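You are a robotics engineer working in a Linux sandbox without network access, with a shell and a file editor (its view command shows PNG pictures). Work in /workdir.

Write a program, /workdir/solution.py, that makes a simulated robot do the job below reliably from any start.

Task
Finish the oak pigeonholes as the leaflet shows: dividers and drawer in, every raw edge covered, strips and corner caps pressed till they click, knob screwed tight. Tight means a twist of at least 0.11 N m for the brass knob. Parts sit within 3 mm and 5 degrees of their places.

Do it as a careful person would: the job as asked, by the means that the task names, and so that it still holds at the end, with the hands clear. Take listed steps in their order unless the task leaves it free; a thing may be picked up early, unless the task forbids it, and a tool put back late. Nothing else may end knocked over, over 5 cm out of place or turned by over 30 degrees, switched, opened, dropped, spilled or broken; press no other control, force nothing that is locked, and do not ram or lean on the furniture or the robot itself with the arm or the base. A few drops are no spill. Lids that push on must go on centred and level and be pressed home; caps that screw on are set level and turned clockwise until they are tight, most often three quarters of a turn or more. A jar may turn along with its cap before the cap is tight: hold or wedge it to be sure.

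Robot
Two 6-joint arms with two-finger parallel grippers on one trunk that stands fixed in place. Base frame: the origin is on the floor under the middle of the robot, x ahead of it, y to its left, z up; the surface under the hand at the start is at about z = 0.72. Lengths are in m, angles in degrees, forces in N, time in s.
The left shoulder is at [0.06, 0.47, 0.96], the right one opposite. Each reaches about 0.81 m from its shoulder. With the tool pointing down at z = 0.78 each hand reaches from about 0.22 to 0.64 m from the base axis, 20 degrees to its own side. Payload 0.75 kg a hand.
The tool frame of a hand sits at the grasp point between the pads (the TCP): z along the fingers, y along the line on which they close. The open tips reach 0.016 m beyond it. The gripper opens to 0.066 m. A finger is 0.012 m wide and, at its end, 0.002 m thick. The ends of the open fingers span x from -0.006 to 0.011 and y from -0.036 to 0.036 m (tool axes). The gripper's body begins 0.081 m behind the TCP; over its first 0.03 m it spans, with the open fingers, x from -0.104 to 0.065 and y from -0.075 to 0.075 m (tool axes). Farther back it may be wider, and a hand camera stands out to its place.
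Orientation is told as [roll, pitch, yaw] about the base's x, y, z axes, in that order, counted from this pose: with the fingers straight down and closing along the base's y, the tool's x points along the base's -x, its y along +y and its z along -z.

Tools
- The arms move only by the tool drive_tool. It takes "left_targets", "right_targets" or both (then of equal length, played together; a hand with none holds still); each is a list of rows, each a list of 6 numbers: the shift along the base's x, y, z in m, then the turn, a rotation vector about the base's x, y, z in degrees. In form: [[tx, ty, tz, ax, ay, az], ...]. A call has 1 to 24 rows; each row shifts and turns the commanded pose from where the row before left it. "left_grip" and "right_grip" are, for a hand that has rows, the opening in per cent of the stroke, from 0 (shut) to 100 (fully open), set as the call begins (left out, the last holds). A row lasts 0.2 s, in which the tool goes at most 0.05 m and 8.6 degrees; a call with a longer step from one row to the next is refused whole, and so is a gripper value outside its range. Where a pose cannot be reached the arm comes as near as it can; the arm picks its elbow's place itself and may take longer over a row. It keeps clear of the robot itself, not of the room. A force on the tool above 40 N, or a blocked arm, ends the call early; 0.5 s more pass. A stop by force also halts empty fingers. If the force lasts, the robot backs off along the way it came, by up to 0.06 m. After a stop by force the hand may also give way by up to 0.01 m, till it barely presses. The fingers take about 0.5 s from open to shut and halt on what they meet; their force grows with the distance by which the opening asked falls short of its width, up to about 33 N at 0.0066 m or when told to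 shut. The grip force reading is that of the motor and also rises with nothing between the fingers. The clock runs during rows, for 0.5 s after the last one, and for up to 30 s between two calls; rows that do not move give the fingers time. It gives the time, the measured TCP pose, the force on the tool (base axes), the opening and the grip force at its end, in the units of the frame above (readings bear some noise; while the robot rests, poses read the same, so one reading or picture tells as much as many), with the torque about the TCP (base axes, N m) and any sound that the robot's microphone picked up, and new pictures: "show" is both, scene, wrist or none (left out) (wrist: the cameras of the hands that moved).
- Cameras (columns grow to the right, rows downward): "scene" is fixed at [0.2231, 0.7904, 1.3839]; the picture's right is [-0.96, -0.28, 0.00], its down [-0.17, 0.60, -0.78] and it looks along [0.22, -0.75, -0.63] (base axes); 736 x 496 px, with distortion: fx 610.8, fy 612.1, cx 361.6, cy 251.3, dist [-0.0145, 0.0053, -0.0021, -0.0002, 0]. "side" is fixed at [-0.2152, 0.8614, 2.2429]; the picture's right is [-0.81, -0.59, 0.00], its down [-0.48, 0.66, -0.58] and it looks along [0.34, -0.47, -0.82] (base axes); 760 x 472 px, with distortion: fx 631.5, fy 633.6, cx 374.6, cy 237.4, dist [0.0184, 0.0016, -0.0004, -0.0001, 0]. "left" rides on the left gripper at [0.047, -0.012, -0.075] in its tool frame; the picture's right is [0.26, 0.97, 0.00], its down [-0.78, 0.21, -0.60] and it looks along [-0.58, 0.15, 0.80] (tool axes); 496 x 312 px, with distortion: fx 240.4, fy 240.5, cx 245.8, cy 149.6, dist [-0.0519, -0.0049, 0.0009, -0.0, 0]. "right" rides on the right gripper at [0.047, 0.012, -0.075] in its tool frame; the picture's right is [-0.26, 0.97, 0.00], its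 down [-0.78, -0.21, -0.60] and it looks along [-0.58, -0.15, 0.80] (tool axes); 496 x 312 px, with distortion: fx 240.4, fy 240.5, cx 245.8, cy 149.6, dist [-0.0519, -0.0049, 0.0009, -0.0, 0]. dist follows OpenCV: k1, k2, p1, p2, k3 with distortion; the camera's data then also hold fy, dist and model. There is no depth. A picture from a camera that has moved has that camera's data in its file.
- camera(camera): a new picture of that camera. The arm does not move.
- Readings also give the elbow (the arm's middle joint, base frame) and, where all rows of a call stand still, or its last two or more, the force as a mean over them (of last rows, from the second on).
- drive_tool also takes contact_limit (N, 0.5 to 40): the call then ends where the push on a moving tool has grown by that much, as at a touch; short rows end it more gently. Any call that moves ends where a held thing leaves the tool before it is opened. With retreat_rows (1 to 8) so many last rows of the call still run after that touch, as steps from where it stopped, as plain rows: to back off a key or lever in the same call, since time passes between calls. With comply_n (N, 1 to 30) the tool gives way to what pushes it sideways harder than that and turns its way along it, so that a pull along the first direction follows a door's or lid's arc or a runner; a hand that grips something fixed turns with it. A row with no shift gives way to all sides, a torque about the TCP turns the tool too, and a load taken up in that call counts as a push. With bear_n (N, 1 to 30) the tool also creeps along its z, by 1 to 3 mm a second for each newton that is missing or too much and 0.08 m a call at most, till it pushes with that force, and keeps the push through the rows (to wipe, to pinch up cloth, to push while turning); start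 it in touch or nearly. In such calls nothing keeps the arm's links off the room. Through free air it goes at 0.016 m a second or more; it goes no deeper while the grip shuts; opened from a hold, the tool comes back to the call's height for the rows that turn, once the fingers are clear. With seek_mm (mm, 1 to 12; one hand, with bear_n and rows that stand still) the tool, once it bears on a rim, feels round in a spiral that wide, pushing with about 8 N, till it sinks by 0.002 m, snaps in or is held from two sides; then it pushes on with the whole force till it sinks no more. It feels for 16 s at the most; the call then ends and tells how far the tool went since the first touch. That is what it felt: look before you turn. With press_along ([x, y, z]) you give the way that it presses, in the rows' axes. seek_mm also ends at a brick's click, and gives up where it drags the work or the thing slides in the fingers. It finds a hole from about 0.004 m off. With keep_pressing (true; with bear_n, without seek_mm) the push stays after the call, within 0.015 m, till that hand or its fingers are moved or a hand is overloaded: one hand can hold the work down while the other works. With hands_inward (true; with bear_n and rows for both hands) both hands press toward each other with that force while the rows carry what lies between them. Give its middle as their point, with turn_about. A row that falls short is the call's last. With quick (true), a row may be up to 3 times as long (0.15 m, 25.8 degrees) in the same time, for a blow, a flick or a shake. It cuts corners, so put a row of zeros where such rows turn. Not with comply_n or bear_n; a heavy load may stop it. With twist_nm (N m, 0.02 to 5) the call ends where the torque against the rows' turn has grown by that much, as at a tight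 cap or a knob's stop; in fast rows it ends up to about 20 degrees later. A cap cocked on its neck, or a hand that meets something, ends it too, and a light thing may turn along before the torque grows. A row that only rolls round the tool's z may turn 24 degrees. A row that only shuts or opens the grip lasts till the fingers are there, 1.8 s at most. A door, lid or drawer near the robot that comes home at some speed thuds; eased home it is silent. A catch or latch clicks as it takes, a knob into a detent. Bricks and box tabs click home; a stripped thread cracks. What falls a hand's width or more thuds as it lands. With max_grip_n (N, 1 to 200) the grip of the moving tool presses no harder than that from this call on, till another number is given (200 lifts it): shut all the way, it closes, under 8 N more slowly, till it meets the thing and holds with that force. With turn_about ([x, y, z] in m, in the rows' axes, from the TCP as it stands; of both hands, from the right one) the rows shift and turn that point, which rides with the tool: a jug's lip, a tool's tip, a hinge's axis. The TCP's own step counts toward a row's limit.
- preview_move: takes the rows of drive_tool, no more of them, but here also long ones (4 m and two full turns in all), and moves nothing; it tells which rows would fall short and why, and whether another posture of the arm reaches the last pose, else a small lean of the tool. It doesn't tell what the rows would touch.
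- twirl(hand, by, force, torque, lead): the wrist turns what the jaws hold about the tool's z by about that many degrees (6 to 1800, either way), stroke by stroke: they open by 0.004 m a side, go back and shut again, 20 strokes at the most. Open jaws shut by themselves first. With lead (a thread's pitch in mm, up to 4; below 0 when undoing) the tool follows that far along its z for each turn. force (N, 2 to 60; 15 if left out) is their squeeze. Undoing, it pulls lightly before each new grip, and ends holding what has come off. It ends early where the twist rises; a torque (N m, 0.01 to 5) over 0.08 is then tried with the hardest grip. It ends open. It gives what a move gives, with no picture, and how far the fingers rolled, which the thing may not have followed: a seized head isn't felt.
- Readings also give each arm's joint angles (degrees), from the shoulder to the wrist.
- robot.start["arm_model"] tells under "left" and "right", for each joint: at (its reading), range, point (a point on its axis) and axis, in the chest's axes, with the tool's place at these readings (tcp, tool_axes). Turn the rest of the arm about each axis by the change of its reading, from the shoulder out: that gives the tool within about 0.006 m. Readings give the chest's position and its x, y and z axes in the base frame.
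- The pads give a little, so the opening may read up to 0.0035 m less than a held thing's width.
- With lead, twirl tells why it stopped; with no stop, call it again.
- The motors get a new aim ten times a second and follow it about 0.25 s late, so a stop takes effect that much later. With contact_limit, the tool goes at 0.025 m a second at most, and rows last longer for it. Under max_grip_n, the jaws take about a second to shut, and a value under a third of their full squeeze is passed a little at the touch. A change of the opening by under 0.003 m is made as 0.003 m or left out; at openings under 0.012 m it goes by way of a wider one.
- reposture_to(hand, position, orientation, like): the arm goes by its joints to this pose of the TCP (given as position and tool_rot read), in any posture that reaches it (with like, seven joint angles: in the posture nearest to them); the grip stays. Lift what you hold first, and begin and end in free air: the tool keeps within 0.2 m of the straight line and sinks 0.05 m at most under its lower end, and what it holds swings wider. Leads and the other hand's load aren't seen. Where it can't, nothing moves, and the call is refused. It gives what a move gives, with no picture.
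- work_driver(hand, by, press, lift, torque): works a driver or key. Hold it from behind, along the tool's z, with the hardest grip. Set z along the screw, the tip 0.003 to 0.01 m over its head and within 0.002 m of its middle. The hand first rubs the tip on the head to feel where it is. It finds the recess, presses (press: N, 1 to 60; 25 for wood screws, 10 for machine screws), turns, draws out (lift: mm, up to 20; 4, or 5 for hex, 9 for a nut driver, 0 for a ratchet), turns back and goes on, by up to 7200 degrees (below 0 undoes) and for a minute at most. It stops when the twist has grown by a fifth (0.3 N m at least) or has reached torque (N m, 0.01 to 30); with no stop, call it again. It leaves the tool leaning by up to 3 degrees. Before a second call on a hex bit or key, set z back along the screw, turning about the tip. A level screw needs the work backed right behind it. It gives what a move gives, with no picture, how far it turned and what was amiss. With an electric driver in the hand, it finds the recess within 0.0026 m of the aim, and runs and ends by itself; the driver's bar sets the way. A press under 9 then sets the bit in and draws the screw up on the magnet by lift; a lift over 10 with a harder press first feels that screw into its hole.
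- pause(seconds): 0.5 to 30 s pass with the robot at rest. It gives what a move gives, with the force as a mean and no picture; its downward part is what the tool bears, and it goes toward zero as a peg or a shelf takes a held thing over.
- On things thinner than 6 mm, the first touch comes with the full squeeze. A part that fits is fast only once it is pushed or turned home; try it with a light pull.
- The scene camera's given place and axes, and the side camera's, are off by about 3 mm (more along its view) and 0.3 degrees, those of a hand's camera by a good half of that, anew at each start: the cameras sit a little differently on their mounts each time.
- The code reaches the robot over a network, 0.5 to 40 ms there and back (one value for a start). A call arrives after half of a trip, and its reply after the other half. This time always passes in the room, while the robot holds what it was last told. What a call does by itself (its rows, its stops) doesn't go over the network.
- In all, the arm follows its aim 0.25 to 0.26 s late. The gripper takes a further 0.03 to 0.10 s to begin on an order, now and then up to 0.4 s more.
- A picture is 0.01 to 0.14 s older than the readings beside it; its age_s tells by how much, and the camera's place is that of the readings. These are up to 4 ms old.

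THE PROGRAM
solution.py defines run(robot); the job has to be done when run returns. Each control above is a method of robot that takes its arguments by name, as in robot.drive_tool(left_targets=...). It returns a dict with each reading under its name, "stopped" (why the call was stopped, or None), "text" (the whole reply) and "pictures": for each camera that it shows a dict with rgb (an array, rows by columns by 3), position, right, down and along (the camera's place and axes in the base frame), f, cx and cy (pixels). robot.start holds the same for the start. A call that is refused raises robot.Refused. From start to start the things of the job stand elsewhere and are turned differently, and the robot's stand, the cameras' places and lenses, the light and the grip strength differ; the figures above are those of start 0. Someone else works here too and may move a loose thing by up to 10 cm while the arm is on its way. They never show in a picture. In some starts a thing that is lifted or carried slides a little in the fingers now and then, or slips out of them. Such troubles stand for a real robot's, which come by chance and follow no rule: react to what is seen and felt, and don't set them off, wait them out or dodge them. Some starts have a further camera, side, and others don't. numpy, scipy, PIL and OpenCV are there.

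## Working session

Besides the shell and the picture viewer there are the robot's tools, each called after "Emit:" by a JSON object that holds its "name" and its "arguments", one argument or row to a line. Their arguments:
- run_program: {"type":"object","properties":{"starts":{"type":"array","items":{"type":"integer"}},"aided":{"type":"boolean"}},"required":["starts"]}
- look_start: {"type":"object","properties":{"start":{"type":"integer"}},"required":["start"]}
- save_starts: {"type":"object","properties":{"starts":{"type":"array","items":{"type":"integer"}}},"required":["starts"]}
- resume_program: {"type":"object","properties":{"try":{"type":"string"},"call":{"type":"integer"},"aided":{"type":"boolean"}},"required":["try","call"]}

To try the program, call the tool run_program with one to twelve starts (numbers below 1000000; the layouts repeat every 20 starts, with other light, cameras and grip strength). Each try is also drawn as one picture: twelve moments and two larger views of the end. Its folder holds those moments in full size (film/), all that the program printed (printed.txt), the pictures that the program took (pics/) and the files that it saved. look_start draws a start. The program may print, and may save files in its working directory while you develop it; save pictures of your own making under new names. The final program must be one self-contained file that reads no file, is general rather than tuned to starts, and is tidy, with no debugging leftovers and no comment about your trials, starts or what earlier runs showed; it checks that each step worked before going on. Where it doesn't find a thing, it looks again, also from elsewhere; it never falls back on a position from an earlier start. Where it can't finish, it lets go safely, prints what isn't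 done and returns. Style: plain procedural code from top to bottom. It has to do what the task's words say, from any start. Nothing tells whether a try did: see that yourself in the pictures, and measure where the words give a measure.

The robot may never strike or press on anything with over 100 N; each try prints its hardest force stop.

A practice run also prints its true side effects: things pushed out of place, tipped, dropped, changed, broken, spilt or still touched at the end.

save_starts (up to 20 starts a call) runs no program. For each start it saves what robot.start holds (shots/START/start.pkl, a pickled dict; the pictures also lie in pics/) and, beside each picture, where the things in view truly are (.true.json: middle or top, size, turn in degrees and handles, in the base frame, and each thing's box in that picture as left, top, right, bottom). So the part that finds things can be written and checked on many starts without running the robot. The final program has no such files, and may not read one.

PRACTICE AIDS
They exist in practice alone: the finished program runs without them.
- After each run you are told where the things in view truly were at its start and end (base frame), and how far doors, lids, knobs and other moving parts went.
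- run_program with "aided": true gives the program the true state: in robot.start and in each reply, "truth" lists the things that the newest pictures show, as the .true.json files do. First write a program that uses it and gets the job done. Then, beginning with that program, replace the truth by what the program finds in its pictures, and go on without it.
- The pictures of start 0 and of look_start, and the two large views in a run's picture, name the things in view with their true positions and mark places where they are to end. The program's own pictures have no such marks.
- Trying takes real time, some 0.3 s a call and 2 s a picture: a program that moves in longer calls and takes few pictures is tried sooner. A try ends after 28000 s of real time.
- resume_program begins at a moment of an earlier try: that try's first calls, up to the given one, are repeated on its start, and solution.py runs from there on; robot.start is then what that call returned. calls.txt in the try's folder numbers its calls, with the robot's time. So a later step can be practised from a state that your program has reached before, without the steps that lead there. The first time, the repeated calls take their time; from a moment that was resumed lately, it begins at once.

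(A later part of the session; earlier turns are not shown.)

```bash
cd /workdir; cat src/h_job.py
```

```text
# ---------------------------------------------------------------- getting about and looking

TRAVEL_HEIGHT = 135.0
PARKED = {"left": tool_at((-90, 330, 210), 0), "right": tool_at((-90, -330, 210), 0)}
CARCASS_PLAY = spread(0.6, 0.6, 0.1, 0.02, 0.02, 0.15)
IN_NEST = spread(0.4, 0.4, 0.15, 0.2, 0.2, 0.6)
ASTRAY = spread(3, 3, 0.3, 0.2, 0.2, 3)


def travel_pose(cell, arm, T):
    """The pose above T at which the hand and its load pass over everything, drawn in if that is far out."""
    lowest = apply(T, TIP)[2]
    if arm["held"]:
        part = cell["parts"][arm["held"]]
        lowest = min(lowest, apply(T @ arm["grasp"], (0, 0, -part["foot"][2]))[2],
                     apply(T @ arm["grasp"], part["shape"]["points"])[:, 2].min() + 10)
    T = raised(T, max(TRAVEL_HEIGHT - lowest, 0))
    way = to_shoulder(arm, T)
    return pose(*way[:2] * max(1 - 578 / np.linalg.norm(way), 0)) @ T


def ways_to(cell, arm, target):
    """Lists of poses up, across and down to the target: straight, then by detours, then joint by joint."""
    up, over = travel_pose(cell, arm, tool_pose(arm)), travel_pose(cell, arm, target)
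    yield [up, over, target]
    for higher, (gone, turned) in product((0, 70), ((0.8, 0), (0.2, 1))):
        yield [up, raised(shifted(up, gap(over, up) * np.repeat((gone, turned), 3)), higher), over, target]
    swing = np.linspace(joints_for(arm, up, arm["joints"])[0], posture_for(arm, over)[0], 9)[1:-1]
    yield [up, *(travel_pose(cell, arm, tool_pose({**arm, "joints": joints})) for joints in swing), over, target]


def way_to(cell, arm, target):
    """A way to the target on which the wrist neither straightens nor runs out of turn, or None."""
    for way in ways_to(cell, arm, target):
        try:
            joint_path(arm, way, 35, 7)
        except Trouble:
            continue
        return way
    return None


def travel(cell, arm, target, **options):
    """Takes the hand over everything to the target."""
    for _ in range(3):
        way = way_to(cell, arm, target)
        if way is None:
            break
        move(cell, arm, *way, **options)
        if np.linalg.norm(gap(target, tool_pose(arm))[:3]) < 12:
            return
    raise Trouble(f"the {arm['hand']} hand doesn't get to {np.round(target[:3, 3])}")


def call_up(cell, hand):
    """Gives one arm, with the other parked out of its way."""
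    for other, arm in cell["arms"].items():
        if other != hand and np.linalg.norm(gap(PARKED[other], tool_pose(arm))[:3]) > 30:
            travel(cell, arm, PARKED[other])
    cell["arms"][hand]["cov"][BASE, BASE] += CARCASS_PLAY
    return cell["arms"][hand]


def look(cell, arm, at_carcass=False):
    """Takes a picture and corrects the hand and its load by it; gives the view, or None if nothing fitted."""
    view, held = picture_from(cell, arm), {one["held"] for one in cell["arms"].values()}
    known = [name for name in cell["bodies"] if name not in cell["loose"] | held]
    good = at_carcass and locate_hand(cell, arm, view, ["carcass"] + cell["fitted"])
    good = good or locate_hand(cell, arm, view, known)
    if arm["held"]:
        locate_held(cell, arm, view)
    SNAP(cell)
    return view if good else None


def see_part(cell, arm, view, name, prior):
    """Corrects a part's pose from a hand's view: True if it is there, False if not, None if it is out of sight."""
    T, fitted, shown = fit_body(cell["bodies"], view, tool_pose(arm) @ arm["mount"], name, cell["bodies"][name][1], prior)
    NOTE("see", name, gap(T, cell["bodies"][name][1]), fitted, shown)
    if shown < 12:
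        return None
    if fitted > 0.45 * shown:
        place_body(cell, name, T)
    return fitted > (0.45 if name in cell["loose"] else 0.25) * shown


# ---------------------------------------------------------------- searching for a part

NEAR, FAR = np.array([-31.0, 0.0, 66.0]), np.array([-95.0, 0.0, 200.0])
BOARD_SPOTS = [(0, -280), (0, 280), (0, -60), (0, 60), (0, -480), (0, 480)]
OUT_OF_SIGHT = pose(z=-500)


def survey(cell, point, sight, spins, tilts):
    """Views of a point from several sides, each with the point at the given place in the tool's frame."""
    arm = call_up(cell, "left" if point[1] > 0 else "right")
    heading = np.degrees(np.arctan2(*-to_shoulder(arm, tool_at(point, 0))[1::-1]))
    for spin in spins:
        for back, tilt, lean in product((1, 1.6), tilts, (0, 15, 30, -15, 45)):
            spot = pose(*point, heading, -lean) @ pose(yaw=spin, pitch=-tilt) @ DOWN @ pose(*-back * sight)
            if (reaches(arm, spot) and all(hand_is_clear(cell["bodies"], raised(spot, z), 66, berth=9) for z in (0, 25, 50))
                    and way_to(cell, arm, spot)):
                travel(cell, arm, spot, grip=66)
                view = look(cell, arm)
                if view:
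                    yield view, tool_pose(arm) @ arm["mount"]
                break


def search_standing(cell, part, centre, facing):
    """Looks about a spot for a divider or the drawer, which may have been moved but still stands."""
    name = part["name"]
    for view, camera in survey(cell, (*centre, part["foot"][2]), FAR, (0, -50, 50), (0,)):
        found, most = None, 20
        for T in likely_poses(view, camera, part["shape"], pose(*centre, part["foot"][2]), 130, 5):
            T, fitted, shown = fit_body(cell["bodies"], view, camera, name, T, ASTRAY)
            NOTE("search", name, to_step(T), fitted, shown)
            merit = fitted * (1.15 if T[:3, 0] @ facing > 0 else 1.0)
            if fitted > 0.55 * shown and merit > most:
                found, most = T, merit
        if found is not None:
            return found
    return None


def places_for(cell, part):
    """The slots or holes that a small part fits into."""
    return [other[key] for other in cell["parts"].values() if other["size"] == part["size"] for key in ("nest", "home")]


def search_fallen(cell, part, centre):
    """Looks about a spot for a strip, a cap or the knob, first from afar and then from close by."""
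    def clues(*how):
        return [add_clues(view, camera, cell["bodies"], part) for view, camera in survey(cell, *how)]

    for _ in range(2):
        wide = clues((*centre, 40), FAR, (0, -70, 70), (0,))
        if len(wide) < 2:
            return None
        rough, odds = rough_pose(wide, part, centre, 220)
        NOTE("rough", part["name"], to_step(rough), odds, len(wide))
        if odds < 0.5:
            return None
        close = clues(rough[:3, 3], NEAR, (0, -70, -140, 70, 140), (22, 0))
        if part["size"][0] > 100:
            ends = apply(rough, [(side * (part["size"][0] / 2 - 12), 0, 0) for side in (-1, 1)])
            close += clues(ends[ends[:, 0].argmin()], NEAR, (110, 0, -110), (22, 0))
        rough = rough_pose(wide + close, part, rough[:2, 3], 30 + part["size"][0] / 2)[0]
        T = fallen_pose(wide + close, cell["bodies"], part, rough, places_for(cell, part))
        odds = evidence(close, part, T)
        NOTE("fallen", part["name"], T[:3, 3], Rotation.from_matrix(T[:3, :3]).as_euler("ZYX", degrees=True), odds, len(close))
        if odds is not None and odds > 0.2:
            return T
    return None


def search(cell, name):
    """Finds a part that is missing: near where it was last, else anywhere on the board."""
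    part, last = cell["parts"][name], cell["bodies"][name][1]
    cell["loose"].add(name)
    place_body(cell, name, OUT_OF_SIGHT)
    for centre in [last[:2, 3]] + sorted(BOARD_SPOTS, key=lambda spot: np.linalg.norm(spot - last[:2, 3])):
        small = part["kind"] in SMALL
        T = search_fallen(cell, part, centre) if small else search_standing(cell, part, centre, last[:3, 0])
        if T is not None:
            break
    else:
        place_body(cell, name, last)
        raise Trouble(f"the {name} is nowhere to be seen")
    # A strip that has dropped into a slot sits exactly there.
    for place, turn in product(places_for(cell, part) if part["kind"] == "strip" else (), part["turns"]):
        if np.all(np.abs(to_step(inv(place @ pose(yaw=turn)) @ T)) < (2.5, 2.5, 2, 20, 1.5, 1.5)):
            T = place @ pose(yaw=turn)
            cell["loose"].discard(name)
    place_body(cell, name, T)
    CHECK(cell, "found " + name)


def shows(cell, arm, view, part, least):
    """Whether a hand's view has at least so much evidence of a small part at its pose, or can't see that spot."""
    clues = add_clues(view, tool_pose(arm) @ arm["mount"], without(cell["bodies"], part["name"]), part)
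    odds = evidence([clues], part, cell["bodies"][part["name"]][1])
    NOTE("shows", part["name"], odds)
    return odds is None or odds > least


def is_in_place(cell, arm, part):
    """Looks whether a small part that the hand has just left is still there; searches for it if not."""
    name, T = part["name"], cell["bodies"][part["name"]][1]
    view = look(cell, arm, True)
    if not view or shows(cell, arm, view, part, 0.3):
        return True
    search(cell, name)
    off = to_step(inv(T) @ cell["bodies"][name][1])
    return np.linalg.norm(off[:3]) < 3 and cell["bodies"][name][1][2, 2] > 0.96


# ---------------------------------------------------------------- taking a part

GRASP_PLAY = {None: (0.5, 0.3, 0.4, 1.2, 1.0, 0.8), "strip": (0.5, 0.3, 0.4, 1.2, 0.25, 0.8),
              "drawer": (0.5, 0.7, 0.4, 3.0, 1.0, 0.8)}
PAD_GIVE = 1.2


def still_there(cell, arm, name):
    """Looks whether the part, and the loose things about it, are where they were thought to be."""
    view = look(cell, arm)
    if not view:
        return True
    for other in [name] + sorted(cell["loose"] - cell["checked"] - {name}):
        if lies_fallen(cell, other):
            gone = not shows(cell, arm, view, cell["parts"][other], 0.0)
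        else:
            gone = see_part(cell, arm, view, other, ASTRAY if other in cell["loose"] else IN_NEST) is False
        if gone:
            search(cell, other)
            cell["checked"].add(other)
            return False
    return True


def grips(arm, plan, tolerance):
    """Whether the shut fingers are as far apart as the part is wide."""
    return abs(arm["width"] + PAD_GIVE - plan["width"]) < tolerance


def hold(cell, arm, part, plan, doubt):
    """Notes how the part sits in the shut fingers, which centre it and turn it square to their faces."""
    name = part["name"]
    off = to_step(pose(*-TIP) @ inv(tool_pose(arm)) @ cell["bodies"][name][1] @ inv(plan["grasp"]) @ pose(*TIP))
    arm["grasp"] = arm["grasped"] = pose(*TIP) @ from_step(off * (1, 0, 1, 0, 1, 0)) @ pose(*-TIP) @ plan["grasp"]
    arm["held"], arm["play"] = name, doubt ** 2 * spread(*GRASP_PLAY.get(part["kind"], GRASP_PLAY[None]))
    cell["loose"].discard(name)
    cell["checked"].clear()


def take(cell, arm, part, plan):
    """Picks the part up; tells whether that worked."""
    name, fallen = part["name"], lies_fallen(cell, part["name"])

    def above(height):
        T = cell["bodies"][name][1] @ inv(plan["grasp"])
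        return pose(*height * np.cross(T[:3, 1], np.cross((0, 0, 1), T[:3, 1]))) @ T

    high = above(plan["depth"] + 35)
    travel(cell, arm, raised(high, max(115 - apply(high, TIP)[2], 0)), grip=plan["opening"])
    for height, stride in ((plan["depth"] + 14, 15), (0, 7)):
        if not still_there(cell, arm, name):
            return False
        move(cell, arm, above(height), stride=stride)
    look(cell, arm)
    if np.linalg.norm(gap(above(0), tool_pose(arm))[:3]) > 1.0:
        move(cell, arm, above(0))
    for deeper in (0.3, 0.8, 1.3):
        if gap(tool_pose(arm), above(0))[2] > 0.5:
            move(cell, arm, above(-deeper))
    if np.linalg.norm(gap(above(0), tool_pose(arm))[:3]) > 6:
        raise Trouble(f"the {arm['hand']} hand doesn't get to the {name}")
    set_grip(cell, arm, 0)
    NOTE("grip", name, arm["width"], "of", plan["width"], gap(tool_pose(arm), above(0)))
    square = grips(arm, plan, 1.0 if fallen else 1.4)
    askew = fallen and arm["width"] > 2 and hand_is_clear(without(cell["bodies"], name), tool_pose(arm), arm["width"], 0.2)
    if not (square or askew):
        set_grip(cell, arm, plan["opening"])
        move(cell, arm, above(plan["depth"] + 20), stride=10)
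        if part["kind"] in SMALL:
            search(cell, name)
        return False
    hold(cell, arm, part, plan, 2.5 if fallen else 1)
    move(cell, arm, raised(tool_pose(arm), 20), stride=5)
    if not square:
        raise Trouble(f"the {name} sits askew in the fingers")
    return True


def push(cell, part, plan):
    """Pushes a fallen part along with the shut fingertips, and finds it again."""
    arm, start, end = call_up(cell, plan["hand"]), plan["tool"], pose(*plan["shift"]) @ plan["tool"]
    travel(cell, arm, raised(start, 50), grip=0)
    if not still_there(cell, arm, part["name"]):
        return
    move(cell, arm, raised(start, 20), stride=10)
    look(cell, arm)
    move(cell, arm, start, stride=5)
    move(cell, arm, end, stride=4)
    NOTE("pushed", gap(tool_pose(arm), end), cell["reply"][arm["hand"] + "_force"])
    move(cell, arm, raised(shifted(end, np.r_[-4 * plan["shift"] / np.linalg.norm(plan["shift"]), 0, 0, 0]), 30), stride=6)
    search(cell, part["name"])


# ---------------------------------------------------------------- handing a part over

MEETING_SPOTS = np.array(list(product((-130, -60), (-90, 0, 90), (210, 250, 290))), float)
STAND_OFF = 70.0
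IN_OTHER_HAND = spread(1.2, 1, 1.2, 1, 3, 1)


def meeting_pose(cell, part, giving, taking):
    """A pose of the part in mid-air at which both hands hold it with ease and both cameras see the carcass, or None."""
    poses = np.tile(np.eye(4), (len(MEETING_SPOTS), 1500, 1, 1))
    poses[..., :3, :3], poses[..., :3, 3] = Rotation.random(1500, 0).as_matrix(), MEETING_SPOTS[:, None]
    poses = poses.reshape(-1, 4, 4)
    cost, apart = 99.0 * (poses[:, 2, 3] - np.abs(poses[:, 2, 0]) * part["size"][0] / 2 < TRAVEL_HEIGHT), 0
    for plan in giving, taking:
        arm, tools = cell["arms"][plan["hand"]], poses @ inv(plan["grasp"])
        wrists, cameras = tools[:, :3, :3] @ WRIST + tools[:, :3, 3], tools @ arm["mount"]
        shoulder = apply(arm["base"], arm["geometry"]["points"][1])
        sight = (0, 0, RIM) - cameras[:, :3, 3]
        cost += 6 * (1 - np.sum(sight * cameras[:, :3, 2], 1) / np.linalg.norm(sight, axis=1))
        cost += ((np.linalg.norm(wrists - shoulder, axis=1) - 440) / 120) ** 2
        cost += 99 * (wrists[:, 2] < 200)
        apart += wrists[:, 1] * np.sign(shoulder[1])
    cost += 99 * (apart < WRISTS_APART)
    giver, taker = cell["arms"][giving["hand"]], cell["arms"][taking["hand"]]
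    for index in np.argsort(cost)[:min(np.sum(cost < 9), 600)]:
        giver_at, taker_at = (poses[index] @ inv(plan["grasp"]) for plan in (giving, taking))
        if (all(reaches(arm, T) and reaches(arm, T @ pose(z=-STAND_OFF)) and hand_is_clear(cell["bodies"], raised(T, -25), 40)
                for arm, T in ((giver, giver_at), (taker, taker_at)))
                and way_to(cell, giver, giver_at) and way_to(cell, taker, taker_at @ pose(z=-STAND_OFF))):
< truncated lines 322-481 >
... off_middle(cell, part, plan), depth)
    guide(cell, arm, part, plan, (0, 0, -max(depth, part["travel"])), (0, 0, -2))
    return has_clicked(cell) or depth > part["travel"] - 2.5


def pressing_pose(arm, point):
    """The tool's pose with the edge of its fingertips on a point, leaning no more than the arm's reach demands."""
    way = -to_shoulder(arm, tool_at(point, 0))
    for lean in range(10, 50, 5):
        T = pose(*point, np.degrees(np.arctan2(way[1], way[0])), -lean) @ DOWN @ pose(*-TIP_EDGE)
        if np.linalg.norm(to_shoulder(arm, T)) < EASY_REACH:
            break
    return T


def press_home(cell, hand, part, seat):
    """Presses on the part's top with the shut fingers; tells whether it clicked or, if it has no catch, is down."""
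    arm, clicks = call_up(cell, hand), part["kind"] in CLICKING
    for along in {"strip": (0, 0.3, -0.3), "cap": (0,), "drawer": (0.15, -0.15)}[part["kind"]]:
        spot = pressing_pose(arm, apply(seat, (along * part["size"][0], 0, 0)))
        travel(cell, arm, raised(spot, 22), grip=0)
        look(cell, arm, True)
        move(cell, arm, raised(spot, 3), stride=6)
        for force in (10, 15, 21, 27) if clicks else (3, 7, 12):
            bear(cell, arm, (spot, (0, 0, -force)), point=TIP_EDGE)
            NOTE("press", force, gap(tool_pose(arm), spot), cell["reply"][arm["hand"] + "_force"])
            home = has_clicked(cell) if clicks else gap(tool_pose(arm), spot)[2] < 1.8
            if home:
                break
        bear(cell, arm, (raised(spot, 2), (0, 0, 0)), (raised(spot, 18), (0, 0, 0)), point=TIP_EDGE, stride=6)
        if home:
            return True
    return False


def leave(cell, arm, part, plan):
    """Opens the fingers and lifts the hand off the part."""
    widths = part["size"][1] + np.array([26, 18, OPEN_TO_LEAVE])
    others = without(cell["bodies"], part["name"])
    set_grip(cell, arm, next((width for width in widths if hand_is_clear(others, tool_pose(arm), width)), widths[-1]))
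    arm["held"] = None
    place_body(cell, part["name"], raised(plan["seat"], (part["travel"] - part["loose"]) * (part["kind"] in SMALL)))
    move(cell, arm, raised(tool_pose(arm), plan["depth"] + 14), stride=10)


def stand_down(cell, arm, part, plan):
    """Stands the held part on the board."""
    travel(cell, arm, raised(plan["seat"], 100) @ inv(arm["grasp"]))
    for height, stride in ((25, 15), (5, 6)):
        look(cell, arm)
        move(cell, arm, raised(plan["seat"], height) @ inv(arm["grasp"]), stride=stride)
    bear(cell, arm, (raised(plan["seat"], -1) @ inv(arm["grasp"]), (0, 0, -1)))
    leave(cell, arm, part, plan)
    cell["loose"].add(part["name"])


def seat_held(cell, arm, part, plan):
    """Takes the part that has entered its hole as far down as it is to go; tells whether it may be let go."""
    if part["loose"] > 20:
        if not lower(cell, arm, part, plan, part["loose"], 20) and depth_in(cell, part, plan) < part["loose"] - 5:
            raise Trouble(f"the {part['name']} sticks")
        for push in (2, 0) if part["kind"] == "divider" else (0,):
            guide(cell, arm, part, plan, (0, 0, -part["loose"]), (0, 0, -push))
    elif part["kind"] in CLICKING and plan["final"]:
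        return press_held(cell, arm, part, plan) or part["kind"] == "strip"
    elif part["kind"] == "cap":
        guide(cell, arm, part, plan, (0, 0, -4.5), (0, 0, 0))
    return True


def insert(cell, arm, part, plan):
    """Puts the held part into the plan's seat and leaves it there."""
    arm["cov"][BASE, BASE] += CARCASS_PLAY
    travel(cell, arm, travel_pose(cell, arm, entry_tool(arm, part, plan, 0, 0, 20, 1, 1)))
    look(cell, arm, True)
    for shift in SHIFTS:
        if enter(cell, arm, part, plan, shift) and seat_held(cell, arm, part, plan):
            return leave(cell, arm, part, plan)
        guide(cell, arm, part, plan, (0, 0, 15), (0, 0, 0), stride=4)
    raise Trouble(f"the {part['name']} doesn't go in")


def lay_down(cell, arm, part, lie):
    """Lays the held part on clear ground and looks afresh how it lies."""
    call_up(cell, arm["hand"])
    place = plan_lay_down(cell, arm, part, lie)
    NOTE("LAY DOWN", part["name"], to_step(place))
    stand_down(cell, arm, part, {"seat": place, "depth": 14})
    search(cell, part["name"])


def take_home(cell, part, lifting, plan):
    """Lifts a part and puts it where the plan says; a small one that gives trouble is laid down for a new try."""
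    arm, lie = call_up(cell, lifting["hand"]), cell["bodies"][part["name"]][1]
    try:
        if not take(cell, arm, part, lifting):
            return None
        if plan:
            if lifting is not plan:
                hand_over(cell, part, lifting, plan)
            cell["clicks before"] = cell["clicks"]
            (stand_down if plan["place"] is STAND else insert)(cell, cell["arms"][plan["hand"]], part, plan)
            return plan
    except Slipped:
        raise
    except Trouble as trouble:
        if part["kind"] not in SMALL:
            raise
        print(f"Trying anew, as {trouble}.")
    holder = next((one for one in cell["arms"].values() if one["held"]), None)
    if holder:
        lay_down(cell, holder, part, lie if holder is arm else plan["seat"])
    else:
        arm["failed"].append(lie @ inv(lifting["grasp"]))
    return None


def carry(cell, part):
    """Takes the part a leg of its way home; gives the plan by which it was put down, or None if it didn't get there."""
    name = part["name"]
    lifting, plan = plan_legs(cell, part, cell["bodies"][name][1])
    pushing = lies_fallen(cell, name) and not is_handy(lifting, plan) and plan_push(cell, part)
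    if pushing:
        NOTE("PLAN PUSH", name, pushing["hand"], pushing["dev"])
        return push(cell, part, pushing)
    if not lifting:
        raise Trouble(f"no hand can take the {name} to its place")
    NOTE("PLAN", name, lifting["dev"], lifting["cost"], plan and plan["dev"], plan and plan["final"])
    return take_home(cell, part, lifting, plan)


def is_home(cell, part, plan):
    """Makes sure of a part that has just been put down; one that has clicked into a like part's place stays there."""
    if part["kind"] in CLICKING and has_clicked(cell):
        twin = next(other for other in cell["parts"].values() if other["home"] is plan["place"])
        twin["home"], part["home"] = part["home"], twin["home"]
        return True
    if not plan["final"] or part["kind"] == "divider":
        return plan["final"]
    if part["kind"] == "knob":
        return is_in_place(cell, cell["arms"][plan["hand"]], part)
    if not press_home(cell, plan["hand"], part, plan["seat"]):
        raise Trouble(f"the {part['name']} doesn't go down when pressed")
    return True


def fit_part(cell, part):
    """Takes a part home, leg by leg; after a trouble that leaves the hands empty it is looked for afresh."""
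    name, troubles, lost = part["name"], 0, False
    for _ in range(12):
        start = cell["bodies"][name][1]
        try:
            if lost:
                search(cell, name)
                lost = False
            plan = carry(cell, part)
            if plan and is_home(cell, part, plan):
                place_body(cell, name, plan["seat"])
                cell["loose"].discard(name)
                cell["fitted"].append(name)
                return
            CHECK(cell, "staged " + name)
        except Trouble as trouble:
            troubles, lost = troubles + 1, True
            if troubles > 3 or any(arm["held"] for arm in cell["arms"].values()):
                raise
            print(f"Looking for the {name} afresh, as {trouble}.")
            NOTE("TROUBLE", trouble)
            if part["kind"] not in SMALL:
                place_body(cell, name, start)
    raise Trouble(f"the {name} doesn't get home")


def nearest_hand(cell, T):
    return min(cell["arms"], key=lambda hand: np.linalg.norm(to_shoulder(cell["arms"][hand], T @ DOWN)))


def press_popped(cell):
    """Presses the strips and caps once more if a catch was heard to let go again."""
    clicking = [cell["parts"][name] for name in cell["fitted"] if cell["parts"][name]["kind"] in CLICKING]
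    for part in reversed(clicking):
        if cell["clicks"] < len(clicking):
            cell["clicks before"] = cell["clicks"]
            press_home(cell, nearest_hand(cell, part["home"]), part, part["home"])
    if cell["clicks"] < len(clicking):
        print("A strip or cap may have come out of its catch.")


# ---------------------------------------------------------------- the knob

STROKE, KNOB_OPENING = 176.0, 38.0
FREE_TURN = 5.75 * 360
TIGHT_READING = 0.25


def roll(cell, arm, angle, pace, sink=0.0, **options):
    """Turns the last joint alone, with the aim lowered by some mm meanwhile; gives the angle turned and the reply."""
    start, before = arm["aim"], arm["joints"][5]
    aims = [raised(start, -sink) @ pose(yaw=yaw) for yaw in np.linspace(0, angle, int(np.ceil(abs(angle) / pace)) + 1)]
    reply = send(cell, arm, aims + [start @ pose(yaw=angle)], **options)
    return abs(arm["joints"][5] - before), reply


def nip_up(cell, arm):
    """Turns the gripped knob degree by degree; tells whether the twist rose to that of a tight knob."""
    twists = []
    for _ in range(30):
        twists.append(roll(cell, arm, 1.0, 1.0)[1][arm["hand"] + "_ft_torque"][2])
        NOTE("nip", arm["joints"][5], twists[-1])
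        if twists[-1] > TIGHT_READING or np.sum(np.array(twists) > 0.8 * TIGHT_READING) > 7:
            return True
    return False


def tighten_knob(cell):
    """Turns the knob clockwise stroke by stroke, slowly toward the end of its thread, until it is tight."""
    home = cell["parts"]["knob"]["home"]

    def tool(yaw, height):
        return pose(*home[:2, 3], RIM + STRIP_HEAD + height, yaw) @ DOWN @ pose(z=-TIP[2])

    arm = call_up(cell, nearest_hand(cell, home))
    ahead = np.degrees(np.arctan2(*-to_shoulder(arm, tool(0, 0))[1::-1]))
    travel(cell, arm, tool(ahead, 45), grip=KNOB_OPENING + 8)
    look(cell, arm, True)
    move(cell, arm, tool(ahead + STROKE / 2, 45))
    total, tight = 0.0, False
    for _ in range(26):
        start = tool(ahead + STROKE / 2, max(12 - total / 600, 8.5))
        look(cell, arm, True)
        for _ in range(3):
            if np.any(np.abs(gap(start, tool_pose(arm))[:3]) > (1.3, 1.3, 3)):
                move(cell, arm, start, stride=8)
        set_grip(cell, arm, 0)
        NOTE("knob gripped", total, arm["width"], gap(tool_pose(arm), start), cell["reply"][arm["hand"] + "_ft_torque"])
        if arm["width"] < 20:
            raise Trouble("the knob is not on the drawer")
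        before, free = arm["joints"][5], FREE_TURN - total
        angle, pace, twist = (min(free, STROKE), 8, 0.15) if free > 20 else (STROKE - 30, 2, 0.08)
        turned, reply = roll(cell, arm, angle, pace, 3.0, twist_nm=twist)
        NOTE("knob turned", turned, arm["width"], gap(tool_pose(arm), start), cell["reply"][arm["hand"] + "_ft_torque"], reply["stopped"])
        total += turned
        tight = bool(reply["stopped"]) and nip_up(cell, arm)
        set_grip(cell, arm, KNOB_OPENING)
        if tight:
            break
        roll(cell, arm, -abs(arm["joints"][5] - before), 8)
    move(cell, arm, raised(tool_pose(arm), 40), stride=10)
    move(cell, arm, tool(ahead, 45))
    view = look(cell, arm, True)
    if view:
        see_part(cell, arm, view, "knob", spread(0.6, 0.6, 3, 0.5, 0.5, 0.5))
    if not tight or cell["bodies"]["knob"][1][2, 3] > home[2, 3] + 4.5:
        raise Trouble("the knob doesn't screw down tight")


# ---------------------------------------------------------------- the job

def find_start(cell):
    """Finds the kit with the fixed cameras, then each hand with its own."""
    pictures = {name: picture for name, picture in cell["reply"]["pictures"].items() if name not in cell["arms"]}
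    for swing in (0, -30, 25, None):
        kits = (find_kit(cell["bodies"], picture) for picture in pictures.values())
        kit = next((kit for kit in kits if kit is not None), None)
        if kit is not None:
            break
        if swing is None:
            raise Trouble("the kit is nowhere to be seen")
        for arm in cell["arms"].values():
            move(cell, arm, forward(arm["geometry"], np.array([swing, 0, 85, 0, 85, swing]))[0])
        pictures = {name: cell["robot"].camera(camera=name)["pictures"][name] for name in pictures}
    for arm in cell["arms"].values():
        arm["base"] = inv(kit)
        move(cell, arm, PARKED[arm["hand"]])
    for (hand, arm), side in zip(cell["arms"].items(), (1, -1)):
        seen = 0
        for x, y, yaw in ((-120, 200, -30), (-90, 330, 0), (-130, 260, -15), (-60, 280, -50), (-90, 330, 0)):
            move(cell, arm, tool_at((x, side * y, 200), side * yaw))
            seen += look(cell, arm) is not None
            if seen == 2:
                break
        else:
            raise Trouble(f"the {hand} hand's camera doesn't find the kit")


def let_go(cell, arm):
    """Frees a hand: a part that isn't in a hole is first set down on the board."""
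    if arm["held"]:
        part = cell["parts"][arm["held"]]
        if apply(tool_pose(arm) @ arm["grasp"], (0, 0, -part["foot"][2]))[2] > RIM + 2:
            seats = (pose(*STAND[:2, 3], part["foot"][2], yaw) for yaw in (90, -90))
            seat = min(seats, key=lambda T: np.linalg.norm(to_shoulder(arm, T @ inv(arm["grasp"]))))
            return stand_down(cell, arm, part, {"seat": seat, "depth": part["depths"][0]})
    arm["held"] = None
    set_grip(cell, arm, arm["width"] + OPEN_TO_LEAVE)


def run(robot):
    parts = kit_parts()
    cell = {"robot": robot, "reply": robot.start, "clicks": 0, "clicks before": 0, "parts": parts, "bodies": kit_bodies(parts),
            "fitted": [], "loose": {"drawer"}, "checked": set(), "arms": {hand: new_arm(robot.start, hand) for hand in PARKED}}
    for hand, arm in cell["arms"].items():
        calibrate_mount(arm, robot.start["pictures"][hand])
    try:
        find_start(cell)
    except (Trouble, robot.Refused) as trouble:
        print(f"Nothing is done: {trouble}.")
        return
    try:
        for part in parts.values():
            if part["kind"] == "drawer":
                press_popped(cell)
            fit_part(cell, part)
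            CHECK(cell, part["name"])
        tighten_knob(cell)
        print("The pigeonholes are finished.")
    except (Trouble, robot.Refused) as trouble:
        missing = [name for name in parts if name not in cell["fitted"]]
        print(f"Stopped: {trouble}. Not done: {', '.join(missing + ['tightening the knob'])}.")
        CHECK(cell, "failed")
    for hand, arm in cell["arms"].items():
        try:
            let_go(cell, arm)
            travel(cell, arm, PARKED[hand])
        except (Trouble, robot.Refused) as trouble:
            print(f"The {hand} hand isn't clear: {trouble}.")
```

```bash
cd /workdir; sed -n 270,440p src/h_job.py
```

```text
        return False
    hold(cell, arm, part, plan, 2.5 if fallen else 1)
    move(cell, arm, raised(tool_pose(arm), 20), stride=5)
    if not square:
        raise Trouble(f"the {name} sits askew in the fingers")
    return True


def push(cell, part, plan):
    """Pushes a fallen part along with the shut fingertips, and finds it again."""
    arm, start, end = call_up(cell, plan["hand"]), plan["tool"], pose(*plan["shift"]) @ plan["tool"]
    travel(cell, arm, raised(start, 50), grip=0)
    if not still_there(cell, arm, part["name"]):
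        return
    move(cell, arm, raised(start, 20), stride=10)
    look(cell, arm)
    move(cell, arm, start, stride=5)
    move(cell, arm, end, stride=4)
    NOTE("pushed", gap(tool_pose(arm), end), cell["reply"][arm["hand"] + "_force"])
    move(cell, arm, raised(shifted(end, np.r_[-4 * plan["shift"] / np.linalg.norm(plan["shift"]), 0, 0, 0]), 30), stride=6)
    search(cell, part["name"])


# ---------------------------------------------------------------- handing a part over

MEETING_SPOTS = np.array(list(product((-130, -60), (-90, 0, 90), (210, 250, 290))), float)
STAND_OFF = 70.0
IN_OTHER_HAND = spread(1.2, 1, 1.2, 1, 3, 1)


def meeting_pose(cell, part, giving, taking):
    """A pose of the part in mid-air at which both hands hold it with ease and both cameras see the carcass, or None."""
    poses = np.tile(np.eye(4), (len(MEETING_SPOTS), 1500, 1, 1))
    poses[..., :3, :3], poses[..., :3, 3] = Rotation.random(1500, 0).as_matrix(), MEETING_SPOTS[:, None]
    poses = poses.reshape(-1, 4, 4)
    cost, apart = 99.0 * (poses[:, 2, 3] - np.abs(poses[:, 2, 0]) * part["size"][0] / 2 < TRAVEL_HEIGHT), 0
    for plan in giving, taking:
        arm, tools = cell["arms"][plan["hand"]], poses @ inv(plan["grasp"])
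        wrists, cameras = tools[:, :3, :3] @ WRIST + tools[:, :3, 3], tools @ arm["mount"]
        shoulder = apply(arm["base"], arm["geometry"]["points"][1])
        sight = (0, 0, RIM) - cameras[:, :3, 3]
        cost += 6 * (1 - np.sum(sight * cameras[:, :3, 2], 1) / np.linalg.norm(sight, axis=1))
        cost += ((np.linalg.norm(wrists - shoulder, axis=1) - 440) / 120) ** 2
        cost += 99 * (wrists[:, 2] < 200)
        apart += wrists[:, 1] * np.sign(shoulder[1])
    cost += 99 * (apart < WRISTS_APART)
    giver, taker = cell["arms"][giving["hand"]], cell["arms"][taking["hand"]]
    for index in np.argsort(cost)[:min(np.sum(cost < 9), 600)]:
        giver_at, taker_at = (poses[index] @ inv(plan["grasp"]) for plan in (giving, taking))
        if (all(reaches(arm, T) and reaches(arm, T @ pose(z=-STAND_OFF)) and hand_is_clear(cell["bodies"], raised(T, -25), 40)
                for arm, T in ((giver, giver_at), (taker, taker_at)))
                and way_to(cell, giver, giver_at) and way_to(cell, taker, taker_at @ pose(z=-STAND_OFF))):
            NOTE("meet", cost[index], to_step(poses[index]))
            return poses[index]
    return None


def close_on_held(cell, giver, taker, plan):
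    """Brings the open fingers round the part that the other hand holds and shuts them; tells whether they have it."""
    def before(distance):
        return cell["bodies"][giver["held"]][1] @ inv(plan["grasp"]) @ pose(z=-distance)

    for distance in (22, 0):
        view = look(cell, taker)
        grasp, fitted, shown = fit_held(cell, giver, view, giver["grasp"], IN_OTHER_HAND) if view else (None, 0, 0)
        NOTE("offered", to_step(pose(*-TIP) @ grasp @ inv(giver["grasp"]) @ pose(*TIP)) if view else None, fitted, shown)
        if fitted > max(0.45 * shown, 6):
            giver["grasp"] = grasp
            place_body(cell, giver["held"], tool_pose(giver) @ grasp)
        elif distance == 0 and fitted < 0.3 * shown:
            break
        move(cell, taker, before(distance), stride=8)
    else:
        look(cell, taker)
        for _ in range(2):
            if np.linalg.norm(gap(before(0), tool_pose(taker))[:3]) > 1.0:
                move(cell, taker, before(0))
        set_grip(cell, taker, 0)
        NOTE("taken over", taker["width"], gap(tool_pose(taker), before(0)))
        if grips(taker, plan, 1.4):
            return True
        set_grip(cell, taker, plan["width"] + OPEN_TO_TAKE)
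    move(cell, taker, before(STAND_OFF), stride=10)
    return False


def hand_over(cell, part, giving, taking):
    """Passes the held part to the other hand."""
    giver, taker = cell["arms"][giving["hand"]], cell["arms"][taking["hand"]]
    move(cell, giver, travel_pose(cell, giver, tool_pose(giver)))
    look(cell, giver)
    meeting = meeting_pose(cell, part, {**giving, "grasp": giver["grasp"]}, taking)
    if meeting is None:
        raise Trouble(f"the hands can't meet to turn the {part['name']} over")
    travel(cell, giver, meeting @ inv(giver["grasp"]))
    look(cell, giver)
    offered = cell["bodies"][part["name"]][1] @ inv(taking["grasp"])
    travel(cell, taker, offered @ pose(z=-STAND_OFF), grip=taking["width"] + OPEN_TO_TAKE)
    if not any(close_on_held(cell, giver, taker, taking) for _ in range(2)):
        raise Trouble(f"the {taker['hand']} hand doesn't get hold of the {part['name']}")
    hold(cell, taker, part, taking, 2.5)
    giver["held"] = None
    set_grip(cell, giver, giving["width"] + OPEN_TO_TAKE)
    move(cell, giver, tool_pose(giver) @ pose(z=-STAND_OFF), stride=10)
    travel(cell, giver, PARKED[giver["hand"]])
    look(cell, taker)


# ---------------------------------------------------------------- putting a part in

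SHIFTS = [(0, 0), (-1.2, -0.6), (0.8, 0.8), (-1.5, 0.8), (1, -1.2), (-2.5, -1.5), (0, 0), (-1, 1.5), (-3, 0)]
DETOURS = [(0, 0, 0), (0.4, 1.2, 0), (0.8, 2, 0), (0, -1.2, 0), (0.8, 1.2, 0.4), (0.8, 1.2, -0.4), (1.6, 2.8, 0),
           (-0.8, 0.6, 0), (0, -2.2, 0)]


def entry_tool(arm, part, plan, *where):
    return entry_pose(part, plan, *where) @ inv(arm["grasp"])


def guide(cell, arm, part, plan, where, force, **options):
    """Leads the held part toward an entry pose while its foot pushes with a force (toward the corner, and up)."""
    force = (plan["seat"] @ pose(yaw=plan["yaw"]))[:3, :3] @ np.multiply(force, (*plan["lead"], 1))
    foot = apply(arm["grasp"], (apply(inv(arm["grasp"]), TIP)[0], 0, -part["foot"][2]))
    bear(cell, arm, (entry_tool(arm, part, plan, *where), force), point=foot, **options)
    NOTE("guide", np.array(where, float), to_step(inv(entry_pose(part, plan, 0, 0, 0)) @ cell["bodies"][part["name"]][1]), cell["reply"][arm["hand"] + "_force"])


def depth_in(cell, part, plan):
    """How deep the held part's foot is in its hole: a panel's at its higher end, else at the middle."""
    length, _, depth = part["foot"]
    ends = [(s * length / 2 * (part["kind"] != "strip"), 0, -depth) for s in (-1, 1)]
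    ends = apply(cell["bodies"][part["name"]][1], ends)
    return plan["seat"][2, 3] - depth + part["travel"] - ends[:, 2].max()


def off_middle(cell, part, plan):
    """How far the held part's foot lies off the middle of its hole, toward the leading corner, and its skew."""
    foot = pose(z=-part["foot"][2], yaw=plan["yaw"])
    off = to_step(inv(plan["seat"] @ foot) @ cell["bodies"][part["name"]][1] @ foot)
    return np.r_[off[:2] * plan["lead"], off[5]]


def enter(cell, arm, part, plan, shift):
    """Sets a corner of the tilted foot into the hole, slides it into the hole's corner and stands the part up."""
    short = shift - np.array(part["short"])
    move(cell, arm, entry_tool(arm, part, plan, *short, 20, 1, 1), stride=12)
    look(cell, arm, True)
    move(cell, arm, entry_tool(arm, part, plan, *short, 6 + 4 * (part["kind"] == "strip"), 1, 1), stride=5)
    for x, y, z, dip, roll, force in part["entry"]:
        where = short[0] if x is None else x, short[1] if y is None else y, z, dip, roll
        guide(cell, arm, part, plan, where, force, stride=1.5, turn=1.2)
    if part["kind"] == "strip":
        return rock_in(cell, arm, part, plan)
    NOTE("level", part["name"], depth_in(cell, part, plan))
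    if depth_in(cell, part, plan) < part["entered"][0]:
        return False
    lower(cell, arm, part, plan, min(part["loose"], 11), 3)
    look(cell, arm, True)
    NOTE("entered", part["name"], depth_in(cell, part, plan))
    return depth_in(cell, part, plan) > part["entered"][1]


def rock_in(cell, arm, part, plan):
    """Rocks the held strip across its slot, so that it drops in; tells whether the slot holds it from both sides."""
    for _ in range(3):
        play = 0.0
        for side in (1, -1):
            guide(cell, arm, part, plan, (1, 2.3 * side, -part["loose"]), (0.8, 1.2 * side, -3), stride=1.5)
            play += side * off_middle(cell, part, plan)[1]
        NOTE("rocked", part["name"], play, off_middle(cell, part, plan), depth_in(cell, part, plan))
        if abs(off_middle(cell, part, plan)[1]) > 4.5:
```

```bash
cd /workdir; cat src/f_move.py; cat src/a_head.py; cat dev/harness.py
```

```text
# ---------------------------------------------------------------- moving

JOINT_STRIDE = 13.0


def shifted(T, step):
    """The pose after a shift and a turn about its own origin, both in the parent's axes."""
    out = from_step(np.asarray(step, float))
    out[:3, :3] = out[:3, :3] @ T[:3, :3]
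    out[:3, 3] += T[:3, 3]
    return out


def between(start, end, stride, turn):
    """Poses along the straight way, at most a stride (mm) and a turn (degrees) apart."""
    way = gap(end, start)
    count = max(1, int(np.ceil(max(np.linalg.norm(way[:3]) / stride, np.linalg.norm(way[3:]) / turn))))
    return [shifted(start, way * (i + 1) / count) for i in range(count)]


def send(cell, arm, aims, **options):
    """Commands these poses (base frame) row by row; gives the reply."""
    rows, last = [], arm["aim"]
    for aim in aims:
        for T in between(last, aim, 49, 8.5):
            rows.append((gap(T, last) * (1e-3, 1e-3, 1e-3, 1, 1, 1)).tolist())
            last = T
    if "grip" in options:
        options[arm["hand"] + "_grip"] = float(np.clip(options.pop("grip") / 0.66, 0, 100))
    for first in range(0, len(rows), 24):
        reply = cell["robot"].drive_tool(**{arm["hand"] + "_targets": rows[first:first + 24]}, **options)
        take_readings(cell, reply)
        if reply["stopped"]:
            break
    arm["aim"] = last
    if reply["stopped"] or "out of reach" in reply["text"]:
        arm["slack"] = np.zeros(6)
        rest_aim(arm, 1.0)
    if arm["held"] and ("left the tool" in (reply["stopped"] or "") or arm["width"] < 1.0):
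        name, arm["held"] = arm["held"], None
        raise Slipped(f"the {name} slipped out of the {arm['hand']} hand")
    if reply["stopped"] and "twist_nm" not in options:
        raise Trouble(f"the {arm['hand']} hand was stopped: {reply['stopped']}")
    return reply


def rest_aim(arm, trust):
    """Draws the remembered aim toward the one that explains where the free arm has come to rest."""
    arm["aim"] = shifted(arm["aim"], trust * gap(aim_for(arm["geometry"], arm["joints"], arm["slack"]), arm["aim"]))


def joint_path(arm, targets, stride, turn, start=None):
    """Joint readings along straight lines through the targets, and the number of each one's target."""
    T = tool_pose(arm) if start is None else start
    path, legs = [joints_for(arm, T, arm["joints"])[0]], [0]
    low, high = arm["geometry"]["range"].T
    for leg, target in enumerate(targets):
        steps = between(T, target, stride, turn)
        for i, T in enumerate(steps):
            joints, miss = joints_for(arm, T, path[-1])
            straight = joints[2] < 22 or joints[4] < 11
            if miss > 0.1 or straight or np.any(joints < low + 2) or np.any(joints > high - 2):
                raise Trouble(f"the {arm['hand']} arm can't reach {np.round(target[:3, 3])}")
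            count = int(np.abs(joints - path[-1]).max() / JOINT_STRIDE) + 2
            path.extend(np.linspace(path[-1], joints, count)[1:])
            legs.extend(np.linspace(legs[-1], leg + (i + 1) / len(steps), count)[1:])
    return path, legs


def follow(cell, arm, path, forces, point, **options):
    """Leads the joints along a path in spite of droop and friction, while a point of the tool pushes with forces."""
    aims, last = [], path[0]
    for joints, force in zip(path[1:], forces[1:]):
        T, J, _ = forward(arm["geometry"], joints)
        force = force @ arm["base"][:3, :3]
        load = SOFTNESS * (np.degrees(force @ J[:3]) + np.cross(T[:3, :3] @ point, force) @ J[3:]) / 1000
        turning = np.abs(joints + load - last) > 0.06
        arm["slack"] = np.where(turning, np.sign(joints + load - last), arm["slack"])
        last = np.where(turning, joints + load, last)
        aims.append(aim_for(arm["geometry"], joints, arm["slack"], load))
    return send(cell, arm, aims + aims[-1:], **options)


def move(cell, arm, *targets, stride=35.0, turn=7.0, **options):
    """Takes the tool through free air by these true poses of the kit's frame."""
    path, _ = joint_path(arm, targets, stride, turn)
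    reply = follow(cell, arm, path, np.zeros((len(path), 3)), TIP, **options)
    rest_aim(arm, 0.6)
    arm["target"], arm["force"] = None, np.zeros(3)
    NOTE("move", arm["hand"], gap(tool_pose(arm), targets[-1]))
    return reply


def bear(cell, arm, *steps, point=TIP, stride=2.5, turn=1.0, **options):
    """Works in touch with things: each step is a pose to go toward and a force (N) to push with there."""
    targets, forces = zip(*steps)
    path, legs = joint_path(arm, targets, stride, turn, arm["target"])
    forces = np.array([arm["force"], *forces], float)
    forces = np.array([np.interp(legs, np.arange(len(forces)), column) for column in forces.T]).T
    arm["target"], arm["force"] = targets[-1], forces[-1]
    return follow(cell, arm, path, forces, point, **options)


def set_grip(cell, arm, width, **options):
    return send(cell, arm, [arm["aim"]], grip=width, **options)


def picture_from(cell, arm):
    reply = send(cell, arm, [arm["aim"]], show="wrist")
    return hand_view(arm, reply["pictures"][arm["hand"]])


def tool_at(point, yaw, lean=0.0):
    """The tool's pose with its fingertips at this point; a positive lean points them along the yaw's direction."""
    return pose(*point, yaw, -lean) @ DOWN @ pose(*-TIP)
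"""Assembles the oak pigeonholes with two arms, guided by the hand cameras.

Lengths are in mm and poses are 4 x 4 matrices.  The kit frame lies on the
packing board under the middle of the carcass: x toward the carcass's TOP,
z up.  Each picture is matched against a drawing of the kit, which tells where
the camera and the part in the fingers really are.
"""
from functools import lru_cache
from itertools import islice, product

import cv2
import numpy as np
from scipy import ndimage, optimize
from scipy.spatial import cKDTree
from scipy.spatial.transform import Rotation


class Trouble(Exception):
    """A step did not work."""


class Slipped(Trouble):
    """The part has left the fingers."""


# ---------------------------------------------------------------- poses

def pose(x=0.0, y=0.0, z=0.0, yaw=0.0, pitch=0.0, roll=0.0):
    T = np.eye(4)
    T[:3, :3] = Rotation.from_euler("ZYX", [yaw, pitch, roll], degrees=True).as_matrix()
    T[:3, 3] = x, y, z
    return T


def inv(T):
    out = np.eye(4)
    out[:3, :3] = T[:3, :3].T
    out[:3, 3] = -T[:3, :3].T @ T[:3, 3]
    return out


def apply(T, points):
    return np.asarray(points, float) @ T[:3, :3].T + T[:3, 3]


def from_step(v):
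    """The pose of a shift (mm) and a rotation vector (degrees)."""
    T = np.eye(4)
    T[:3, :3] = Rotation.from_rotvec(np.radians(v[3:6])).as_matrix()
    T[:3, 3] = v[:3]
    return T


def to_step(T):
    return np.r_[T[:3, 3], np.degrees(Rotation.from_matrix(T[:3, :3]).as_rotvec())]


def step_map(T):
    """Turns a small step in the frame T into the same step in T's parent frame."""
    R = T[:3, :3]
    A = np.zeros((6, 6))
    A[:3, :3] = A[3:, 3:] = R
    A[:3, 3:] = np.radians(np.cross(T[:3, 3], R.T).T)
    return A


def spread(*sigmas):
    return np.diag(np.square(np.array(sigmas, float)))

# dev-only: logging proxy, checkpoints
import pickle,time,copy,os,traceback
np.set_printoptions(precision=2,suppress=True,linewidth=250)
DEV={'n':0,'t0':time.time(),'log':False}
def NOTE(*a):
    if DEV['log']:
        with open('log.txt','a') as o: print(DEV['n'],*[round(float(x),2) if isinstance(x,float) else x for x in a],file=o)
class Proxy:
    def __init__(s,robot): s._r=robot; s.start=robot.start; s.Refused=robot.Refused; DEV['log']=True
    def __getattr__(s,name):
        f=getattr(s._r,name)
        def call(**k):
            r=f(**k); DEV['n']+=1
            ex=[l for l in r['text'].split('\n') if not l.startswith(('left_','right_','chest','clock','left joints','right joints','stops so far'))]
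            if ex and name!='camera': NOTE('***',name,ex)
            DEV['last']=r
            with open('replies.pkl','ab') as o: pickle.dump((DEV['n'],name,k,r),o)
            return r
        return call
def slim(cell):
    return copy.deepcopy({k:v for k,v in cell.items() if k not in('robot','reply','bodies','parts')})|{'poses':{n:b[1].copy() for n,b in cell['bodies'].items()}}
def SNAP(cell,tag=''):
    if DEV['log']:
        with open('states.pkl','ab') as o: pickle.dump((DEV['n'],tag,slim(cell)),o)
def CHECK(cell,tag):
    SNAP(cell,'CHECK '+tag); NOTE('== CHECK',tag,'clock',cell['reply']['clock'],'real',round(time.time()-DEV['t0']),'cpu',round(time.process_time()))
def stream(path):
    with open(path,'rb') as f:
        while True:
            try: yield pickle.load(f)
            except (EOFError,pickle.UnpicklingError): return
def fatten(s):
    parts=kit_parts(); B=kit_bodies(parts); cell=copy.deepcopy(s); poses=cell.pop('poses')
    cell.setdefault('checked',set()); [a.setdefault('failed',[]) for a in cell['arms'].values()]
    cell['parts']=parts; cell['bodies']={n:(B[n][0],poses[n]) for n in poses}
    return cell
def RESUME(robot,run,call):
    import glob
    d=sorted(glob.glob(f'/workdir/runs/{run}*'))[0]
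    s=[s for n,t,s in stream(d+'/states.pkl') if n==call][-1]
    cell=fatten(s); cell['robot']=Proxy(robot); cell['reply']=robot.start; DEV['n']=call
    return cell
def FRESH(robot):
    parts = kit_parts()
    cell = {"robot": Proxy(robot), "reply": robot.start, "clicks": 0, "clicks before": 0, "parts": parts, "bodies": kit_bodies(parts),
            "fitted": [], "loose": {"drawer"}, "checked": set(), "arms": {hand: new_arm(robot.start, hand) for hand in PARKED}}
    for hand, arm in cell["arms"].items():
        calibrate_mount(arm, robot.start["pictures"][hand])
    find_start(cell); CHECK(cell,'start')
    return cell
def START(): return int(os.getcwd().split('start')[-1])
def JOB(cell,only=None,knob=True):
    try:
        for name,part in cell['parts'].items():
            if name not in cell['fitted'] and (only is None or name in only):
                fit_part(cell,part); CHECK(cell,name)
        if knob: tighten_knob(cell); CHECK(cell,'tight')
    except Exception:
        NOTE('FAILED',traceback.format_exc()); print(traceback.format_exc()[-300:]); CHECK(cell,'failed')
def DROP(cell,name,h,dx=0,dy=0,yaw=0,roll=0,pitch=0,fit=True):
    part=cell['parts'][name]
    try:
        plan=plan_carry(cell,part,cell['bodies'][name][1]) or next(lifting_plans(cell,part,cell['bodies'][name][1])); arm=call_up(cell,plan['hand'])
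        try:
            if take(cell,arm,part,plan):
                T=raised(tool_pose(arm),h-20); move(cell,arm,T,shifted(T,(dx,dy,0,roll,pitch,yaw)))
                arm['held']=None; set_grip(cell,arm,66)
        except Slipped as e: NOTE('NATURAL SLIP'); arm['held']=None
        CHECK(cell,'dropped '+name)
        search(cell,name)
        if fit=='carry':
            for _ in range(6):
                if carry(cell,part): break
            else: raise Trouble('six tries')
            cell['fitted'].append(name); cell['loose'].discard(name); look(cell,max(cell['arms'].values(),key=lambda a:np.linalg.norm(gap(PARKED[a['hand']],tool_pose(a))[:3])),True)
            CHECK(cell,'OK '+name); print('ok',name)
        elif fit: fit_part(cell,part); CHECK(cell,'OK '+name); print('ok',name)
    except Exception:
        NOTE('FAILED',traceback.format_exc()); print(name,traceback.format_exc()[-70:]); CHECK(cell,'failed '+name)
        for hand,arm in cell['arms'].items():
            try: arm['held']=None; set_grip(cell,arm,50); move(cell,arm,tool_pose(arm)@pose(z=-40)); travel(cell,arm,PARKED[hand])
            except Exception: NOTE('FAILED TO PARK',traceback.format_exc()); return False
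    return True
def NO_DIVIDERS(cell):
    for n in list(cell['parts']):
        if n.endswith(('upright strip','divider strip')): del cell['parts'][n]
def REFIT(cell,name,look_first=True):
    try:
        if look_first: search(cell,name)
        fit_part(cell,cell['parts'][name]); CHECK(cell,'OK '+name); print('ok',name); return True
    except Exception:
        NOTE('FAILED',traceback.format_exc()); print(name,traceback.format_exc()[-200:]); CHECK(cell,'failed '+name)
def SWAP(cell,a,b):
    a,b=cell['parts'][a],cell['parts'][b]; a['home'],b['home']=b['home'],a['home']
```

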